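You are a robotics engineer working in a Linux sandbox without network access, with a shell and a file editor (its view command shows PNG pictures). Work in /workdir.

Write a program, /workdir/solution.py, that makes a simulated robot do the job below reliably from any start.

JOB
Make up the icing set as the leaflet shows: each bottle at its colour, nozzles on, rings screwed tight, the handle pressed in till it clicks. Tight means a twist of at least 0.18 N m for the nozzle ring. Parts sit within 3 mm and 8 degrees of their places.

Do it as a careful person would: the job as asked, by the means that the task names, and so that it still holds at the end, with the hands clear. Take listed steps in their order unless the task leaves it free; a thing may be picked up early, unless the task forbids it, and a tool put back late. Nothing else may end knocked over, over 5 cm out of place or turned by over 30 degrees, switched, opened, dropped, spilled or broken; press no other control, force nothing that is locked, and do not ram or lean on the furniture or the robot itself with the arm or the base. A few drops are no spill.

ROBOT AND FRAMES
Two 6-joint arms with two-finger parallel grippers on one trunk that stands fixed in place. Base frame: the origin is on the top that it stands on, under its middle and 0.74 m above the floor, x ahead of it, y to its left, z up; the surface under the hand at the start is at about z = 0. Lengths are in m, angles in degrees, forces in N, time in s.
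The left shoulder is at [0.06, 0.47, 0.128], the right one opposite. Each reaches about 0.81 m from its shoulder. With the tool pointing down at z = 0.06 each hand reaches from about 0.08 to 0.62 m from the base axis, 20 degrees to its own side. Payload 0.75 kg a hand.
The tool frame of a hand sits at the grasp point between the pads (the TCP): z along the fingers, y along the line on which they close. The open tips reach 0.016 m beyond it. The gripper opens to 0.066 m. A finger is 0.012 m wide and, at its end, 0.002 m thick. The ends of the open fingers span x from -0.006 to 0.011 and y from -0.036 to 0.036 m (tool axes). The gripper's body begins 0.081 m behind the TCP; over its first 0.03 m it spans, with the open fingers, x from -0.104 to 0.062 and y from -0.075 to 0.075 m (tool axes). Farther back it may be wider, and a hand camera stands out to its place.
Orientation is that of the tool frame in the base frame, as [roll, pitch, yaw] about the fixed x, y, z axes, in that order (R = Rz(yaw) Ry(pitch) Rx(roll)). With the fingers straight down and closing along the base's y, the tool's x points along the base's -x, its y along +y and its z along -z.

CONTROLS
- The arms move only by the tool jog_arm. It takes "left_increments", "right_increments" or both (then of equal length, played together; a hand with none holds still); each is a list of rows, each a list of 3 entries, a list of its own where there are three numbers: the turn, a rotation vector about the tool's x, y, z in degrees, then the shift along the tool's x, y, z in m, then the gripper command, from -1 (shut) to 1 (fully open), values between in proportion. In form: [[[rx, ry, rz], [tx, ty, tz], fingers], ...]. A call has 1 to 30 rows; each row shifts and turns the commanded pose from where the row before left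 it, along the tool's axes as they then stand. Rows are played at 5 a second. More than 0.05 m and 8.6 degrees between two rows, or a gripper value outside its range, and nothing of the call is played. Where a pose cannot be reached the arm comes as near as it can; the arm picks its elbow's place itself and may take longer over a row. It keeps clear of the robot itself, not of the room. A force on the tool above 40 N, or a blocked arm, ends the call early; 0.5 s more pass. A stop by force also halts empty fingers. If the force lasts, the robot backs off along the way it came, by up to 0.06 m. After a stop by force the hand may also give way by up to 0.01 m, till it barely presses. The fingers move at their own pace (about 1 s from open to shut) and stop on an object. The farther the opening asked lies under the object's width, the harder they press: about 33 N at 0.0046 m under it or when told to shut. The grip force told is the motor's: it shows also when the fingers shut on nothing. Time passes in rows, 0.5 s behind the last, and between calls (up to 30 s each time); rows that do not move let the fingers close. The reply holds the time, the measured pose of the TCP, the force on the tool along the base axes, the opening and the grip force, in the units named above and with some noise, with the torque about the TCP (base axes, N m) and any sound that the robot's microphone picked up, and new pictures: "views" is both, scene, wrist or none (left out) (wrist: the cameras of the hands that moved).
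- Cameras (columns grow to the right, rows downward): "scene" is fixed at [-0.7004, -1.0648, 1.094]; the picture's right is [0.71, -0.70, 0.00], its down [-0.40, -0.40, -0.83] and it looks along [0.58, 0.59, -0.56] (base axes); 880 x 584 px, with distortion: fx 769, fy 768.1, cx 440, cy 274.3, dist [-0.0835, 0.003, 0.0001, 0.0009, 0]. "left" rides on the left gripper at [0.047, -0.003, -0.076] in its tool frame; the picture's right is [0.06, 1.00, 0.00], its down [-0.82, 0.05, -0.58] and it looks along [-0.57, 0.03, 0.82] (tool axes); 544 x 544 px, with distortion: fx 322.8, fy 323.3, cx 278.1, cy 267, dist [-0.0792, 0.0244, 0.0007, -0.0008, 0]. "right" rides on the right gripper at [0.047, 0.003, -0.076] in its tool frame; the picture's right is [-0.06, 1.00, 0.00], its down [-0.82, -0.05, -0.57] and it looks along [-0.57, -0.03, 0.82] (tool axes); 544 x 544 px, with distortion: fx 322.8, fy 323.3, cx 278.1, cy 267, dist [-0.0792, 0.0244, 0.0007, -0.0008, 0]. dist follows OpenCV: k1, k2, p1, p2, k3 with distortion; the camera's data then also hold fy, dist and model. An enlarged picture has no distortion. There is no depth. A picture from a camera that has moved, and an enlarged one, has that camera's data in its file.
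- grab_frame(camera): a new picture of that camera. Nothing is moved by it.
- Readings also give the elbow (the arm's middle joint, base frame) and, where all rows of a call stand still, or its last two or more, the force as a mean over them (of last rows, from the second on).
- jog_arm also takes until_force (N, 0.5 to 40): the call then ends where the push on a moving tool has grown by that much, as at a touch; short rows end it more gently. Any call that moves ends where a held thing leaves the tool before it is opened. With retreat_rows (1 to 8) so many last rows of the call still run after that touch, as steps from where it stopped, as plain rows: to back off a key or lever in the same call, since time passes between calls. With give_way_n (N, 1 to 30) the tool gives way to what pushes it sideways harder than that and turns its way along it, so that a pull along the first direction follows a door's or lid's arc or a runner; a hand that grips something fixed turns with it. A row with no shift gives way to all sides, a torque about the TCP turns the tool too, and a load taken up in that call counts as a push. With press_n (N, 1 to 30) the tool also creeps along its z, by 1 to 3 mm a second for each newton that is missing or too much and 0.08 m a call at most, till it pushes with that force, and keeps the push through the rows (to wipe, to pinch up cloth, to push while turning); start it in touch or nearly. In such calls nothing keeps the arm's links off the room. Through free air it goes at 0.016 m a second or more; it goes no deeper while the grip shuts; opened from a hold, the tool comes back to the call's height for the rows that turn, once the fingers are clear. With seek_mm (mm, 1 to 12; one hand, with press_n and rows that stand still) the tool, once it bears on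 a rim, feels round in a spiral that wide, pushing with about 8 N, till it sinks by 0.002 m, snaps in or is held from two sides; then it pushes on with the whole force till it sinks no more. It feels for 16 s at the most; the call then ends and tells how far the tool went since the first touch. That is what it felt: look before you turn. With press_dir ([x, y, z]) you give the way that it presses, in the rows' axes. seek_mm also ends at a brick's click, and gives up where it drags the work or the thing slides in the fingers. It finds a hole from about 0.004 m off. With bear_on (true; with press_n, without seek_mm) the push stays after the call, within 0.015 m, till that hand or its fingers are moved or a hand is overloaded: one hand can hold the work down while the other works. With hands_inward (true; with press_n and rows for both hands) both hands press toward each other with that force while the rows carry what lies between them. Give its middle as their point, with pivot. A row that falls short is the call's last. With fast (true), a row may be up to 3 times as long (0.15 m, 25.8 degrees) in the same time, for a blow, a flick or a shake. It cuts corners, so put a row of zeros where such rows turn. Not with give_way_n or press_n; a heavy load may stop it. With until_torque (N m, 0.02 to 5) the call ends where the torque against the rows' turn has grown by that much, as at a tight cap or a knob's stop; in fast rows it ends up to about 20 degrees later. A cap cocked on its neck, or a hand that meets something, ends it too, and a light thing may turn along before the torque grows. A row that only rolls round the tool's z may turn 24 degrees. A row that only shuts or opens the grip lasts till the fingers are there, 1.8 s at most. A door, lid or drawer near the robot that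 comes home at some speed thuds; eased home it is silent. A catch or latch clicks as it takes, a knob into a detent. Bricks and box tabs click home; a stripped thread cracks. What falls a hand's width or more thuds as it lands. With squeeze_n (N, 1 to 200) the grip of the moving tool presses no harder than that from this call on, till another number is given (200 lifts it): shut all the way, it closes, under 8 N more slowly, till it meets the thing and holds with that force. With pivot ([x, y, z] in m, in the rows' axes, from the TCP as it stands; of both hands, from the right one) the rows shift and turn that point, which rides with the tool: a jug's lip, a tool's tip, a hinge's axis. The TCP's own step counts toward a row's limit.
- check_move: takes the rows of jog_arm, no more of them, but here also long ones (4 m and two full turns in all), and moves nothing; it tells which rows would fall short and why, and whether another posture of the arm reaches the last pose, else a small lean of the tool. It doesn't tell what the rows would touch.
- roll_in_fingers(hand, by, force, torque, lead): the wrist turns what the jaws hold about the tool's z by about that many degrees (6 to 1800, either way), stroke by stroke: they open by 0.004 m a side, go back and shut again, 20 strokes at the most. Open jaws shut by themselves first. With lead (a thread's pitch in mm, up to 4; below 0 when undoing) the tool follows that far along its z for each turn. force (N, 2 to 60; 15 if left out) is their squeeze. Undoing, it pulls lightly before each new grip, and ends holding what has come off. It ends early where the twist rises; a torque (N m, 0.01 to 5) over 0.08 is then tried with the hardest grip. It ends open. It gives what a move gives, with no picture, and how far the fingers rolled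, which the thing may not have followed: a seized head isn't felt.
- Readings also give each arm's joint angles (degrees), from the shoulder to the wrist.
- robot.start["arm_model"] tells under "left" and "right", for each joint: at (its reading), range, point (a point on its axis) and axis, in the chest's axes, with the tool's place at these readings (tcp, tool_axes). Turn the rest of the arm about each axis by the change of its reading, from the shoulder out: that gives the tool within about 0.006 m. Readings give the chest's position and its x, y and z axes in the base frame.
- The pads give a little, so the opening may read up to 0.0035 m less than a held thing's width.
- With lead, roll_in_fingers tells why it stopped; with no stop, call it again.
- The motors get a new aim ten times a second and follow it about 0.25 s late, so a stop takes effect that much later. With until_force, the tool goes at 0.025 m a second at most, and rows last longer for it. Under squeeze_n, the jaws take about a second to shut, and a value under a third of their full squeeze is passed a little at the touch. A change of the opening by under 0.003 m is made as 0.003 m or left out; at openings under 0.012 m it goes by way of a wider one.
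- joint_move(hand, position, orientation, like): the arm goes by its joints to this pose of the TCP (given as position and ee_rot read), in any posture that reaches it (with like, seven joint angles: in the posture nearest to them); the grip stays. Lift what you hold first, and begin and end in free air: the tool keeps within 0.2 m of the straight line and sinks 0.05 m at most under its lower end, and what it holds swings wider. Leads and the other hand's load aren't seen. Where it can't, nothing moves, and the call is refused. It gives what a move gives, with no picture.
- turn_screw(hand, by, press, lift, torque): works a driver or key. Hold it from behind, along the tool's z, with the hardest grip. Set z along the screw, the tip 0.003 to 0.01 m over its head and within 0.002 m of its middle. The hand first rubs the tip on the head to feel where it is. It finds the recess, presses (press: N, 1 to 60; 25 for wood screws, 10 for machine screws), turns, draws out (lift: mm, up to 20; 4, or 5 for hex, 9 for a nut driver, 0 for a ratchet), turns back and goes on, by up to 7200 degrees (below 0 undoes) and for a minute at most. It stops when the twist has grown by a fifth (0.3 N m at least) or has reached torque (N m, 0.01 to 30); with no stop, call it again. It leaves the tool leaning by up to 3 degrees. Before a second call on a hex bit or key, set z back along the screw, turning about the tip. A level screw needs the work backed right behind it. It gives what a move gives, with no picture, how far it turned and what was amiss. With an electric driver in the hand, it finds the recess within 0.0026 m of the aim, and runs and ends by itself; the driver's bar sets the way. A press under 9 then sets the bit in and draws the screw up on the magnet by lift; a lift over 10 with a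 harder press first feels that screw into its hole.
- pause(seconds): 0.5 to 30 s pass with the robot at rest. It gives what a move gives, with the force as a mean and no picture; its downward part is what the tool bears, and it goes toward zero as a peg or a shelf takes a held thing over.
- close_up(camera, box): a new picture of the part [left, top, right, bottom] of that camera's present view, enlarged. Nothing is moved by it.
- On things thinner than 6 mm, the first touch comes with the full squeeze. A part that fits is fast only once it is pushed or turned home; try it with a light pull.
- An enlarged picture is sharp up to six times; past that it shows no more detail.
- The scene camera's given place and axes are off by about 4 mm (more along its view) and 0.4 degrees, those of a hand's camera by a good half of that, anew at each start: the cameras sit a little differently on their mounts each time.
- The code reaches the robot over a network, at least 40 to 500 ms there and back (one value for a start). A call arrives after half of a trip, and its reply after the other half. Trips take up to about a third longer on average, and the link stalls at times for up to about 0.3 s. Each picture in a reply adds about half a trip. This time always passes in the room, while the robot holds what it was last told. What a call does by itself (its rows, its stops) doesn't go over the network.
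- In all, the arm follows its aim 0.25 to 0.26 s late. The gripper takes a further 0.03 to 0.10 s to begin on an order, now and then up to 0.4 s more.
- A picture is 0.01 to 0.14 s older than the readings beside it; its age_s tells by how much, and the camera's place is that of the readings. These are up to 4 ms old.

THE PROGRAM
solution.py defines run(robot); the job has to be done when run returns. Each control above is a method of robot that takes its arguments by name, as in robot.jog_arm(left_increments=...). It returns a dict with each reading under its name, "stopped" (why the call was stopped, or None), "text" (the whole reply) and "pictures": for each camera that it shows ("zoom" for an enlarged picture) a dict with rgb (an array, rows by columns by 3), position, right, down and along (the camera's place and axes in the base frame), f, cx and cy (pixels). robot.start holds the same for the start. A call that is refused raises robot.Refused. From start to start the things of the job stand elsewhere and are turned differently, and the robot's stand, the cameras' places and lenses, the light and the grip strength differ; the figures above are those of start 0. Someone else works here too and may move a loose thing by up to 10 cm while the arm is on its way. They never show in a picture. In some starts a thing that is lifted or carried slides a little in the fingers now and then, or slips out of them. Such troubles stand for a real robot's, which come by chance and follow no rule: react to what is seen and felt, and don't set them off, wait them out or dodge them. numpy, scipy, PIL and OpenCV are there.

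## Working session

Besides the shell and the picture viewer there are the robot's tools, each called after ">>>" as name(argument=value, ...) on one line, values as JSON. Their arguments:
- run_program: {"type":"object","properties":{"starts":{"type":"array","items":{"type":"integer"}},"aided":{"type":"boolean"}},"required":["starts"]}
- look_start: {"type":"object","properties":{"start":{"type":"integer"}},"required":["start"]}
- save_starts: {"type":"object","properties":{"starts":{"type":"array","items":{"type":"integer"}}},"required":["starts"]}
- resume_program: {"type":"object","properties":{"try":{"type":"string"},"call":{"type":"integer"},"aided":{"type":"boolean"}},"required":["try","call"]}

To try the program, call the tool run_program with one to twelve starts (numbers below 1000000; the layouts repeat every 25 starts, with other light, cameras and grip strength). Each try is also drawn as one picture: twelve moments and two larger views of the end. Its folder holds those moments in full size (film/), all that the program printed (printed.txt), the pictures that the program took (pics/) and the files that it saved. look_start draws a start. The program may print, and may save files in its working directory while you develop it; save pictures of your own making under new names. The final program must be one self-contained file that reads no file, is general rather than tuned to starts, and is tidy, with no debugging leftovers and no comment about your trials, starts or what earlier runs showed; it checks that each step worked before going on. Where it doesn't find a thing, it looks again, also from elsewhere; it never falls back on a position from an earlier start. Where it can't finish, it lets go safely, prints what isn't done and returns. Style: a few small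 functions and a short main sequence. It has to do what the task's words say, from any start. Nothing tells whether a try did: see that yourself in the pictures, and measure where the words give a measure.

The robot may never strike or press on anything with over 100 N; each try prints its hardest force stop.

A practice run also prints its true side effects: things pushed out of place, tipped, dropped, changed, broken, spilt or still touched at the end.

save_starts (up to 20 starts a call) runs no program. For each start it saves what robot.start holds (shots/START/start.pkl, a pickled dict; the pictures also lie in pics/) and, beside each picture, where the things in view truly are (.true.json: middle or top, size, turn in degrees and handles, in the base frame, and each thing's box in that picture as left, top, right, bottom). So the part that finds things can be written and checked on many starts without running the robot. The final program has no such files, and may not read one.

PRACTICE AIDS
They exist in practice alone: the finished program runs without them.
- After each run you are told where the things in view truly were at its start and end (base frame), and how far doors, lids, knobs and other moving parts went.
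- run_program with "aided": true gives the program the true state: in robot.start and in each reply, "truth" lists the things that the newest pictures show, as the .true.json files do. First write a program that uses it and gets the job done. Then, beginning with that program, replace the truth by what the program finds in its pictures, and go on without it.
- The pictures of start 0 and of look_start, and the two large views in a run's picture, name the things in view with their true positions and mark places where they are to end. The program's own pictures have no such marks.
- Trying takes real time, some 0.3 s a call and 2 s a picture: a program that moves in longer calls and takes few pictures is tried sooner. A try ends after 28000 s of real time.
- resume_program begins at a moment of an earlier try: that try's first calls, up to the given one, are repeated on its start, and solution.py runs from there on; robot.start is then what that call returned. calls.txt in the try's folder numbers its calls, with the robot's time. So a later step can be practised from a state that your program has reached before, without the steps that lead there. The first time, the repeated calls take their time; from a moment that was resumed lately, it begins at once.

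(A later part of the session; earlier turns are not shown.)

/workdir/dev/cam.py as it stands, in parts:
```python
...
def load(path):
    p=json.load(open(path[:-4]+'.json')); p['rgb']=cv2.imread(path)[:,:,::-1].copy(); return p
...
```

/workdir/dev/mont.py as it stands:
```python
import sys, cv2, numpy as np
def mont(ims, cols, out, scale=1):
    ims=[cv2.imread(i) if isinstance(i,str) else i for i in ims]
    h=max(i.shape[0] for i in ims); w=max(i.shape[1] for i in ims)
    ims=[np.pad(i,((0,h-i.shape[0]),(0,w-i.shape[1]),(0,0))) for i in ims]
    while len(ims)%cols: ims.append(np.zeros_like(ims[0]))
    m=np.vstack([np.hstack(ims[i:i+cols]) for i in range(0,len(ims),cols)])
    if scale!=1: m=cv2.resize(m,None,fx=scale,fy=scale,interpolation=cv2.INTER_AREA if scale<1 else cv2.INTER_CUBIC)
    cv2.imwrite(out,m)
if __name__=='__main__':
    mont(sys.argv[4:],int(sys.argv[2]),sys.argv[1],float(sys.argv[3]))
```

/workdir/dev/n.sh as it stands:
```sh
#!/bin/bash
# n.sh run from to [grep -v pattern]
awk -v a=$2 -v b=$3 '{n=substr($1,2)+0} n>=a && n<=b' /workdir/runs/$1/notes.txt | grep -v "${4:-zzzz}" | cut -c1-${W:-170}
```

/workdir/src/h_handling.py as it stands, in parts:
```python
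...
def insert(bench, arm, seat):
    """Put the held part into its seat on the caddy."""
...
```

>>> run_program(starts=[117,110,122,123,124,103,112,113,114,115], aided=true)

```text
start 117: the program ran to its end; ended at 1379 s after 912 calls; force stops 0; side effects: none; picture: runs/029_start117/film.png
truly, at the start (base frame, m): icing caddy middle [0.249, 0.144, 0.031], turned -90.0 degrees; pink icing bottle middle [0.343, -0.141, 0.049], turned 116.0 degrees; star nozzle middle [0.202, 0.284, 0.016], turned -103.0 degrees; yellow icing bottle middle [0.354, 0.308, 0.049], turned -12.0 degrees; star nozzle middle [0.078, 0.346, 0.016], turned 91.0 degrees; blue icing bottle middle [0.347, -0.002, 0.049], turned 50.0 degrees; star nozzle middle [0.38, 0.239, 0.016], turned 94.0 degrees; green icing bottle middle [0.429, 0.41, 0.049], turned 110.0 degrees; star nozzle middle [0.285, 0.359, 0.016], turned -94.0 degrees; nozzle ring middle [0.149, -0.123, 0.009], turned -53.0 degrees; nozzle ring middle [0.164, -0.204, 0.009], turned -65.0 degrees; nozzle ring middle [0.257, -0.028, 0.009], turned -28.0 degrees; nozzle ring middle [0.264, -0.128, 0.009], turned -131.0 degrees; caddy handle middle [0.259, 0.531, 0.012], turned -169.0 degrees; icing set leaflet middle [0.535, 0.031, 0.133], turned -94.0 degrees; handle block middle [0.23, 0.44, 0.014], turned -90.0 degrees
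truly, at the end (base frame, m): icing caddy middle [0.249, 0.144, 0.031], turned -90.0 degrees; pink icing bottle middle [0.302, 0.196, 0.061], turned 87.0 degrees; star nozzle middle [0.198, 0.092, 0.118], turned -124.0 degrees; yellow icing bottle middle [0.301, 0.092, 0.061], turned -93.0 degrees; star nozzle middle [0.198, 0.197, 0.118], turned 89.0 degrees; blue icing bottle middle [0.198, 0.196, 0.061], turned -3.0 degrees; star nozzle middle [0.302, 0.195, 0.118], turned 46.0 degrees; green icing bottle middle [0.197, 0.092, 0.061], turned -3.0 degrees; star nozzle middle [0.301, 0.092, 0.118], turned -122.0 degrees; nozzle ring middle [0.198, 0.196, 0.099], turned -63.0 degrees; nozzle ring middle [0.301, 0.092, 0.099], turned 119.0 degrees; nozzle ring middle [0.302, 0.196, 0.099], turned -43.0 degrees; nozzle ring middle [0.197, 0.092, 0.099], turned 70.0 degrees; caddy handle middle [0.249, 0.144, 0.108], turned 129.0 degrees; handle block middle [0.23, 0.44, 0.014], turned -90.0 degrees
real 2206 cpu 96

start 110: the program ran to its end; ended at 1520 s after 890 calls; force stops 0; side effects: none; picture: runs/029_start110/film.png
truly, at the start (base frame, m): icing caddy middle [0.282, 0.015, 0.031], turned -91.0 degrees; pink icing bottle middle [0.352, -0.284, 0.049], turned -125.0 degrees; star nozzle middle [0.091, 0.004, 0.016], turned -52.0 degrees; yellow icing bottle middle [0.339, 0.196, 0.049], turned -117.0 degrees; star nozzle middle [0.041, 0.165, 0.016], turned -102.0 degrees; blue icing bottle middle [0.34, -0.186, 0.049], turned -162.0 degrees; star nozzle middle [0.222, 0.165, 0.016], turned -80.0 degrees; green icing bottle middle [0.4, 0.282, 0.049], turned -63.0 degrees; star nozzle middle [0.25, 0.225, 0.016], turned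 -97.0 degrees; nozzle ring middle [0.125, -0.12, 0.009], turned -103.0 degrees; nozzle ring middle [0.137, -0.261, 0.009], turned 33.0 degrees; nozzle ring middle [0.258, -0.121, 0.009], turned -8.0 degrees; nozzle ring middle [0.206, -0.214, 0.009], turned 83.0 degrees; caddy handle middle [0.228, 0.331, 0.012], turned 79.0 degrees; icing set leaflet middle [0.499, 0.006, 0.133], turned -91.0 degrees; handle block middle [0.255, 0.36, 0.014], turned -115.0 degrees
truly, at the end (base frame, m): icing caddy middle [0.283, 0.015, 0.031], turned -91.0 degrees; pink icing bottle middle [0.335, 0.066, 0.061], turned -93.0 degrees; star nozzle middle [0.231, 0.067, 0.118], turned -70.0 degrees; yellow icing bottle middle [0.334, -0.038, 0.061], turned 177.0 degrees; star nozzle middle [0.334, -0.037, 0.118], turned -75.0 degrees; blue icing bottle middle [0.231, 0.068, 0.061], turned -93.0 degrees; star nozzle middle [0.229, -0.036, 0.118], turned -114.0 degrees; green icing bottle middle [0.23, -0.036, 0.061], turned -93.0 degrees; star nozzle middle [0.335, 0.066, 0.118], turned -120.0 degrees; nozzle ring middle [0.335, 0.066, 0.099], turned -85.0 degrees; nozzle ring middle [0.334, -0.038, 0.099], turned 7.0 degrees; nozzle ring middle [0.23, -0.036, 0.099], turned -91.0 degrees; nozzle ring middle [0.231, 0.068, 0.099], turned 103.0 degrees; caddy handle middle [0.283, 0.015, 0.108], turned 99.0 degrees; handle block middle [0.254, 0.361, 0.014], turned -115.0 degrees
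real 2361 cpu 96

start 122: the program ran to its end; ended at 1367 s after 848 calls; force stops 0; side effects: none; picture: runs/029_start122/film.png
truly, at the start (base frame, m): icing caddy middle [0.28, 0.034, 0.031], turned 86.0 degrees; pink icing bottle middle [0.398, -0.261, 0.049], turned 169.0 degrees; star nozzle middle [0.144, 0.155, 0.016], turned 97.0 degrees; yellow icing bottle middle [0.34, 0.213, 0.049], turned 31.0 degrees; star nozzle middle [0.019, 0.132, 0.016], turned 72.0 degrees; blue icing bottle middle [0.223, -0.179, 0.049], turned -99.0 degrees; star nozzle middle [0.253, 0.172, 0.016], turned 169.0 degrees; green icing bottle middle [0.367, 0.319, 0.049], turned 117.0 degrees; star nozzle middle [0.254, 0.238, 0.016], turned -78.0 degrees; nozzle ring middle [0.104, -0.111, 0.009], turned -123.0 degrees; nozzle ring middle [0.136, -0.248, 0.009], turned -19.0 degrees; nozzle ring middle [0.193, -0.118, 0.009], turned 175.0 degrees; nozzle ring middle [0.173, -0.318, 0.009], turned 75.0 degrees; caddy handle middle [0.203, 0.354, 0.074], turned -64.0 degrees; icing set leaflet middle [0.579, 0.106, 0.133], turned -93.0 degrees; handle block middle [0.203, 0.354, 0.014], turned -64.0 degrees
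truly, at the end (base frame, m): icing caddy middle [0.28, 0.034, 0.031], turned 86.0 degrees; pink icing bottle middle [0.224, -0.014, 0.061], turned -96.0 degrees; star nozzle middle [0.329, -0.022, 0.118], turned 145.0 degrees; yellow icing bottle middle [0.231, 0.089, 0.061], turned -6.0 degrees; star nozzle middle [0.225, -0.014, 0.118], turned 59.0 degrees; blue icing bottle middle [0.328, -0.021, 0.061], turned -96.0 degrees; star nozzle middle [0.335, 0.083, 0.118], turned -164.0 degrees; green icing bottle middle [0.335, 0.082, 0.061], turned 84.0 degrees; star nozzle middle [0.231, 0.089, 0.118], turned -102.0 degrees; nozzle ring middle [0.231, 0.089, 0.099], turned -47.0 degrees; nozzle ring middle [0.328, -0.021, 0.099], turned -124.0 degrees; nozzle ring middle [0.335, 0.082, 0.099], turned 134.0 degrees; nozzle ring middle [0.224, -0.014, 0.099], turned 76.0 degrees; caddy handle middle [0.28, 0.034, 0.108], turned -84.0 degrees; handle block middle [0.203, 0.355, 0.014], turned -64.0 degrees
real 2116 cpu 91

start 123: the program ran to its end; ended at 1570 s after 907 calls; force stops 0; side effects: none; picture: runs/029_start123/film.png
truly, at the start (base frame, m): icing caddy middle [0.201, -0.018, 0.031], turned -101.0 degrees; pink icing bottle middle [0.265, -0.379, 0.049], turned 115.0 degrees; star nozzle middle [0.056, 0.093, 0.016], turned -104.0 degrees; yellow icing bottle middle [0.299, 0.183, 0.049], turned 99.0 degrees; star nozzle middle [0.109, 0.213, 0.016], turned 24.0 degrees; blue icing bottle middle [0.359, -0.192, 0.049], turned 73.0 degrees; star nozzle middle [0.204, 0.147, 0.016], turned 165.0 degrees; green icing bottle middle [0.406, 0.199, 0.049], turned 3.0 degrees; star nozzle middle [0.264, 0.255, 0.016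], turned -138.0 degrees; nozzle ring middle [0.0, -0.25, 0.009], turned -175.0 degrees; nozzle ring middle [0.061, -0.333, 0.009], turned 43.0 degrees; nozzle ring middle [0.287, -0.2, 0.009], turned -53.0 degrees; nozzle ring middle [0.143, -0.195, 0.009], turned -101.0 degrees; caddy handle middle [0.374, 0.348, 0.012], turned 55.0 degrees; icing set leaflet middle [0.544, -0.095, 0.133], turned -92.0 degrees; handle block middle [0.18, 0.29, 0.014], turned -90.0 degrees
truly, at the end (base frame, m): icing caddy middle [0.201, -0.018, 0.031], turned -101.0 degrees; pink icing bottle middle [0.262, 0.023, 0.061], turned 166.0 degrees; star nozzle middle [0.241, -0.079, 0.118], turned -130.0 degrees; yellow icing bottle middle [0.242, -0.079, 0.061], turned 76.0 degrees; star nozzle middle [0.14, -0.058, 0.118], turned 23.0 degrees; blue icing bottle middle [0.16, 0.044, 0.061], turned 76.0 degrees; star nozzle middle [0.16, 0.043, 0.118], turned 17.0 degrees; green icing bottle middle [0.139, -0.058, 0.061], turned -104.0 degrees; star nozzle middle [0.261, 0.024, 0.118], turned -164.0 degrees; nozzle ring middle [0.16, 0.044, 0.099], turned 149.0 degrees; nozzle ring middle [0.139, -0.058, 0.099], turned 23.0 degrees; nozzle ring middle [0.262, 0.023, 0.099], turned -30.0 degrees; nozzle ring middle [0.242, -0.079, 0.099], turned -108.0 degrees; caddy handle middle [0.201, -0.018, 0.108], turned 91.0 degrees; handle block middle [0.18, 0.29, 0.014], turned -90.0 degrees
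243 the nozzle is not where it should be
real 2307 cpu 107

start 124: the program ran to its end; ended at 2555 s after 1417 calls; force stops 0; side effects: none; picture: runs/029_start124/film.png
truly, at the start (base frame, m): icing caddy middle [0.282, -0.067, 0.031], turned -82.0 degrees; pink icing bottle middle [0.415, -0.267, 0.049], turned -95.0 degrees; star nozzle middle [0.122, 0.007, 0.016], turned 29.0 degrees; yellow icing bottle middle [0.267, 0.162, 0.049], turned -69.0 degrees; star nozzle middle [0.131, 0.173, 0.016], turned -85.0 degrees; blue icing bottle middle [0.473, -0.05, 0.049], turned -47.0 degrees; star nozzle middle [0.329, 0.089, 0.016], turned 143.0 degrees; green icing bottle middle [0.435, 0.231, 0.049], turned 125.0 degrees; star nozzle middle [0.338, 0.223, 0.016], turned 102.0 degrees; nozzle ring middle [0.289, -0.264, 0.009], turned -98.0 degrees; nozzle ring middle [0.111, -0.27, 0.009], turned 118.0 degrees; nozzle ring middle [0.305, -0.21, 0.009], turned -90.0 degrees; nozzle ring middle [0.227, -0.345, 0.009], turned 92.0 degrees; caddy handle middle [0.17, 0.351, 0.012], turned 117.0 degrees; handle block middle [0.199, 0.319, 0.014], turned -52.0 degrees; icing set leaflet middle [0.647, 0.016, 0.133], turned -91.0 degrees
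truly, at the end (base frame, m): icing caddy middle [0.282, -0.067, 0.031], turned -82.0 degrees; pink icing bottle middle [0.327, -0.008, 0.061], turned 5.0 degrees; star nozzle middle [0.341, -0.112, 0.118], turned 46.0 degrees; yellow icing bottle middle [0.341, -0.111, 0.061], turned -85.0 degrees; star nozzle middle [0.238, -0.126, 0.118], turned -112.0 degrees; blue icing bottle middle [0.224, -0.022, 0.061], turned 5.0 degrees; star nozzle middle [0.327, -0.008, 0.118], turned 148.0 degrees; green icing bottle middle [0.237, -0.125, 0.061], turned 95.0 degrees; star nozzle middle [0.223, -0.022, 0.118], turned 62.0 degrees; nozzle ring middle [0.327, -0.008, 0.099], turned -86.0 degrees; nozzle ring middle [0.224, -0.022, 0.099], turned 103.0 degrees; nozzle ring middle [0.237, -0.125, 0.099], turned 44.0 degrees; nozzle ring middle [0.34, -0.111, 0.099], turned 167.0 degrees; caddy handle middle [0.241, -0.061, 0.063], turned -83.0 degrees; handle block middle [0.199, 0.319, 0.014], turned -52.0 degrees
314 the nozzle is not where it should be
910 the handle is not where it should be
976 a handle is not to be seen
1041 the handle is not where it should be
1106 a handle is not to be seen
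1166 a handle is not to be seen
1232 stopped in row 16 (left hand): the arm was blocked (upper arm on something outside); the commanded pose is now the measured one
1297 a handle is not to be seen
1357 a handle is not to be seen
1417 a handle is not to be seen
Not in place or not fast: handle
real 4359 cpu 1238

start 103: the program ran to its end; ended at 1440 s after 873 calls; force stops 0; side effects: none; picture: runs/029_start103/film.png
truly, at the start (base frame, m): icing caddy middle [0.208, 0.045, 0.031], turned 79.0 degrees; pink icing bottle middle [0.345, -0.269, 0.049], turned 61.0 degrees; star nozzle middle [0.063, 0.154, 0.016], turned 66.0 degrees; yellow icing bottle middle [0.273, 0.213, 0.049], turned 59.0 degrees; star nozzle middle [0.051, 0.285, 0.016], turned -9.0 degrees; blue icing bottle middle [0.363, -0.146, 0.049], turned -53.0 degrees; star nozzle middle [0.139, 0.21, 0.016], turned -49.0 degrees; green icing bottle middle [0.31, 0.344, 0.049], turned -74.0 degrees; star nozzle middle [0.108, 0.257, 0.016], turned 25.0 degrees; nozzle ring middle [0.171, -0.174, 0.009], turned -6.0 degrees; nozzle ring middle [0.168, -0.114, 0.009], turned 33.0 degrees; nozzle ring middle [0.126, -0.305, 0.009], turned -4.0 degrees; caddy handle middle [0.224, 0.404, 0.074], turned -86.0 degrees; icing set leaflet middle [0.531, 0.111, 0.133], turned -87.0 degrees; handle block middle [0.224, 0.404, 0.014], turned -86.0 degrees
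truly, at the end (base frame, m): icing caddy middle [0.208, 0.045, 0.031], turned 79.0 degrees; pink icing bottle middle [0.147, 0.003, 0.061], turned 77.0 degrees; star nozzle middle [0.148, 0.003, 0.118], turned 67.0 degrees; yellow icing bottle middle [0.167, 0.106, 0.061], turned -13.0 degrees; star nozzle middle [0.249, -0.015, 0.118], turned 7.0 degrees; blue icing bottle middle [0.249, -0.016, 0.061], turned -13.0 degrees; star nozzle middle [0.167, 0.106, 0.118], turned -76.0 degrees; green icing bottle middle [0.269, 0.086, 0.061], turned -103.0 degrees; star nozzle middle [0.269, 0.086, 0.118], turned 40.0 degrees; nozzle ring middle [0.249, -0.016, 0.099], turned -38.0 degrees; nozzle ring middle [0.147, 0.003, 0.099], turned -119.0 degrees; nozzle ring middle [0.269, 0.086, 0.099], turned 86.0 degrees; nozzle ring middle [0.167, 0.106, 0.099], turned 155.0 degrees; caddy handle middle [0.208, 0.045, 0.108], turned -140.0 degrees; handle block middle [0.224, 0.404, 0.014], turned -86.0 degrees
real 2298 cpu 90

start 112: the program ran to its end; ended at 1408 s after 872 calls; force stops 0; side effects: none; picture: runs/029_start112/film.png
truly, at the start (base frame, m): icing caddy middle [0.296, -0.035, 0.031], turned -93.0 degrees; pink icing bottle middle [0.43, -0.379, 0.049], turned 94.0 degrees; star nozzle middle [0.219, 0.11, 0.016], turned -154.0 degrees; yellow icing bottle middle [0.449, 0.105, 0.049], turned -75.0 degrees; star nozzle middle [0.164, 0.262, 0.016], turned 36.0 degrees; blue icing bottle middle [0.439, -0.203, 0.049], turned -34.0 degrees; star nozzle middle [0.319, 0.136, 0.016], turned 11.0 degrees; green icing bottle middle [0.454, 0.279, 0.049], turned -144.0 degrees; star nozzle middle [0.248, 0.207, 0.016],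 turned 82.0 degrees; nozzle ring middle [0.107, -0.171, 0.009], turned 138.0 degrees; nozzle ring middle [0.168, -0.241, 0.009], turned -60.0 degrees; nozzle ring middle [0.247, -0.215, 0.009], turned 42.0 degrees; nozzle ring middle [0.355, -0.29, 0.009], turned 171.0 degrees; caddy handle middle [0.376, 0.288, 0.012], turned -147.0 degrees; handle block middle [0.28, 0.29, 0.014], turned -90.0 degrees; icing set leaflet middle [0.642, -0.046, 0.133], turned -93.0 degrees
truly, at the end (base frame, m): icing caddy middle [0.296, -0.035, 0.031], turned -94.0 degrees; pink icing bottle middle [0.351, 0.014, 0.061], turned 174.0 degrees; star nozzle middle [0.345, -0.09, 0.118], turned 153.0 degrees; yellow icing bottle middle [0.344, -0.09, 0.061], turned -96.0 degrees; star nozzle middle [0.241, -0.083, 0.118], turned 12.0 degrees; blue icing bottle middle [0.247, 0.02, 0.061], turned -6.0 degrees; star nozzle middle [0.247, 0.02, 0.118], turned -11.0 degrees; green icing bottle middle [0.241, -0.084, 0.061], turned 174.0 degrees; star nozzle middle [0.352, 0.014, 0.118], turned 75.0 degrees; nozzle ring middle [0.344, -0.09, 0.099], turned 110.0 degrees; nozzle ring middle [0.247, 0.02, 0.099], turned -59.0 degrees; nozzle ring middle [0.241, -0.084, 0.099], turned 32.0 degrees; nozzle ring middle [0.351, 0.014, 0.099], turned -144.0 degrees; caddy handle middle [0.296, -0.035, 0.108], turned 106.0 degrees; handle block middle [0.28, 0.29, 0.014], turned -90.0 degrees
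real 2258 cpu 89

start 113: the program ran to its end; ended at 1378 s after 846 calls; force stops 0; side effects: none; picture: runs/029_start113/film.png
truly, at the start (base frame, m): icing caddy middle [0.31, 0.076, 0.031], turned -90.0 degrees; pink icing bottle middle [0.33, -0.266, 0.049], turned 98.0 degrees; star nozzle middle [0.056, 0.099, 0.016], turned -49.0 degrees; yellow icing bottle middle [0.384, 0.257, 0.049], turned -108.0 degrees; star nozzle middle [0.209, 0.311, 0.016], turned 27.0 degrees; blue icing bottle middle [0.39, -0.075, 0.049], turned 152.0 degrees; star nozzle middle [0.168, 0.173, 0.016], turned -57.0 degrees; green icing bottle middle [0.429, 0.403, 0.049], turned -155.0 degrees; star nozzle middle [0.301, 0.217, 0.016], turned -60.0 degrees; nozzle ring middle [0.159, 0.019, 0.009], turned 114.0 degrees; nozzle ring middle [0.238, -0.125, 0.009], turned 54.0 degrees; nozzle ring middle [0.309, -0.097, 0.009], turned -87.0 degrees; nozzle ring middle [0.406, -0.205, 0.009], turned -18.0 degrees; caddy handle middle [0.266, 0.486, 0.012], turned 115.0 degrees; icing set leaflet middle [0.623, -0.023, 0.133], turned -85.0 degrees; handle block middle [0.28, 0.39, 0.014], turned -90.0 degrees
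truly, at the end (base frame, m): icing caddy middle [0.31, 0.076, 0.031], turned -90.0 degrees; pink icing bottle middle [0.362, 0.128, 0.061], turned 178.0 degrees; star nozzle middle [0.259, 0.024, 0.118], turned -48.0 degrees; yellow icing bottle middle [0.362, 0.024, 0.061], turned 178.0 degrees; star nozzle middle [0.258, 0.128, 0.118], turned 9.0 degrees; blue icing bottle middle [0.258, 0.128, 0.061], turned 177.0 degrees; star nozzle middle [0.362, 0.127, 0.118], turned -122.0 degrees; green icing bottle middle [0.258, 0.024, 0.061], turned 87.0 degrees; star nozzle middle [0.362, 0.025, 0.118], turned 143.0 degrees; nozzle ring middle [0.362, 0.128, 0.099], turned 16.0 degrees; nozzle ring middle [0.258, 0.128, 0.099], turned 28.0 degrees; nozzle ring middle [0.362, 0.024, 0.099], turned -94.0 degrees; nozzle ring middle [0.258, 0.024, 0.099], turned 31.0 degrees; caddy handle middle [0.31, 0.076, 0.108], turned 94.0 degrees; handle block middle [0.28, 0.39, 0.014], turned -90.0 degrees
real 2163 cpu 89

start 114: the program ran to its end; ended at 1839 s after 735 calls; force stops 0; side effects: none; picture: runs/029_start114/film.png
truly, at the start (base frame, m): icing caddy middle [0.33, 0.06, 0.031], turned -90.0 degrees; pink icing bottle middle [0.425, -0.232, 0.049], turned -168.0 degrees; star nozzle middle [0.211, 0.359, 0.016], turned -11.0 degrees; yellow icing bottle middle [0.436, 0.224, 0.049], turned 12.0 degrees; star nozzle middle [0.178, 0.258, 0.016], turned -5.0 degrees; blue icing bottle middle [0.438, -0.097, 0.049], turned -63.0 degrees; star nozzle middle [0.227, 0.223, 0.016], turned -57.0 degrees; green icing bottle middle [0.437, 0.364, 0.049], turned -48.0 degrees; star nozzle middle [0.357, 0.222, 0.016], turned 162.0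 degrees; nozzle ring middle [0.162, -0.017, 0.009], turned 15.0 degrees; nozzle ring middle [0.211, -0.153, 0.009], turned 138.0 degrees; nozzle ring middle [0.323, -0.113, 0.009], turned 174.0 degrees; nozzle ring middle [0.324, -0.191, 0.009], turned 108.0 degrees; caddy handle middle [0.334, 0.412, 0.012], turned -158.0 degrees; icing set leaflet middle [0.627, 0.045, 0.133], turned -97.0 degrees; handle block middle [0.28, 0.39, 0.014], turned -90.0 degrees
truly, at the end (base frame, m): icing caddy middle [0.33, 0.06, 0.031], turned -90.0 degrees; pink icing bottle middle [0.206, -0.149, 0.067], turned -90.0 degrees; star nozzle middle [0.211, 0.359, 0.016], turned -11.0 degrees; yellow icing bottle middle [0.436, 0.224, 0.049], turned 12.0 degrees; star nozzle middle [0.178, 0.258, 0.016], turned -5.0 degrees; blue icing bottle middle [0.438, -0.097, 0.049], turned -63.0 degrees; star nozzle middle [0.227, 0.223, 0.016], turned -57.0 degrees; green icing bottle middle [0.437, 0.364, 0.049], turned -48.0 degrees; star nozzle middle [0.357, 0.222, 0.016], turned 162.0 degrees; nozzle ring middle [0.162, -0.017, 0.009], turned 15.0 degrees; nozzle ring middle [0.212, -0.152, 0.009], turned 137.0 degrees; nozzle ring middle [0.323, -0.113, 0.009], turned 174.0 degrees; nozzle ring middle [0.324, -0.191, 0.009], turned 108.0 degrees; caddy handle middle [0.334, 0.412, 0.012], turned -158.0 degrees; handle block middle [0.28, 0.39, 0.014], turned -90.0 degrees
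88 something is in the right hand's way
152 the pink bottle is not where it should be
225 the pink bottle is not where it should be
297 the pink bottle is not where it should be
369 the pink bottle is not where it should be
439 the pink bottle is not where it should be
512 the pink bottle is not where it should be
585 the pink bottle is not where it should be
657 the pink bottle is not where it should be
730 the pink bottle is not where it should be
Not in place or not fast: blue bottle, green bottle, yellow bottle, pink bottle, nozzle, nozzle, nozzle, nozzle, ring, ring, ring, ring, handle
real 3318 cpu 1847

start 115: the program ran to its end; ended at 3184 s after 1436 calls; force stops 0; side effects: none; picture: runs/029_start115/film.png
truly, at the start (base frame, m): icing caddy middle [0.324, -0.043, 0.031], turned -90.0 degrees; pink icing bottle middle [0.399, -0.332, 0.049], turned 18.0 degrees; star nozzle middle [0.117, -0.027, 0.016], turned 165.0 degrees; yellow icing bottle middle [0.469, 0.151, 0.049], turned -80.0 degrees; star nozzle middle [0.172, 0.101, 0.016], turned -164.0 degrees; blue icing bottle middle [0.387, -0.225, 0.049], turned -108.0 degrees; star nozzle middle [0.348, 0.094, 0.016], turned -136.0 degrees; green icing bottle middle [0.422, 0.275, 0.049], turned -6.0 degrees; star nozzle middle [0.393, 0.141, 0.016], turned 153.0 degrees; nozzle ring middle [0.104, -0.137, 0.009], turned -158.0 degrees; nozzle ring middle [0.205, -0.354, 0.009], turned -143.0 degrees; nozzle ring middle [0.304, -0.184, 0.009], turned -44.0 degrees; nozzle ring middle [0.244, -0.263, 0.009], turned 120.0 degrees; caddy handle middle [0.316, 0.391, 0.012], turned 113.0 degrees; handle block middle [0.28, 0.29, 0.014], turned -90.0 degrees; icing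 set leaflet middle [0.622, -0.046, 0.133], turned -86.0 degrees
truly, at the end (base frame, m): icing caddy middle [0.324, -0.043, 0.031], turned -90.0 degrees; pink icing bottle middle [0.376, 0.008, 0.061], turned 87.0 degrees; star nozzle middle [0.376, -0.096, 0.118], turned 85.0 degrees; yellow icing bottle middle [0.376, -0.096, 0.061], turned -93.0 degrees; star nozzle middle [0.272, -0.096, 0.118], turned 40.0 degrees; blue icing bottle middle [0.273, 0.009, 0.061], turned -93.0 degrees; star nozzle middle [0.376, 0.009, 0.118], turned -155.0 degrees; green icing bottle middle [0.272, -0.095, 0.061], turned -93.0 degrees; star nozzle middle [0.273, 0.009, 0.118], turned 130.0 degrees; nozzle ring middle [0.376, -0.096, 0.099], turned -136.0 degrees; nozzle ring middle [0.272, -0.095, 0.099], turned -142.0 degrees; nozzle ring middle [0.376, 0.008, 0.099], turned -41.0 degrees; nozzle ring middle [0.273, 0.009, 0.099], turned 125.0 degrees; caddy handle middle [0.324, -0.043, 0.108], turned 98.0 degrees; handle block middle [0.28, 0.29, 0.014], turned -90.0 degrees
880 a handle is not to be seen
927 the handle is not where it should be
992 a handle is not to be seen
1060 the handle is not where it should be
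1125 a handle is not to be seen
1185 a handle is not to be seen
1251 stopped in row 17 (left hand): the arm was blocked (upper arm on something outside); the commanded pose is now the measured one
1316 a handle is not to be seen
1376 a handle is not to be seen
1436 a handle is not to be seen
Not in place or not fast: handle
real 4905 cpu 1343
```

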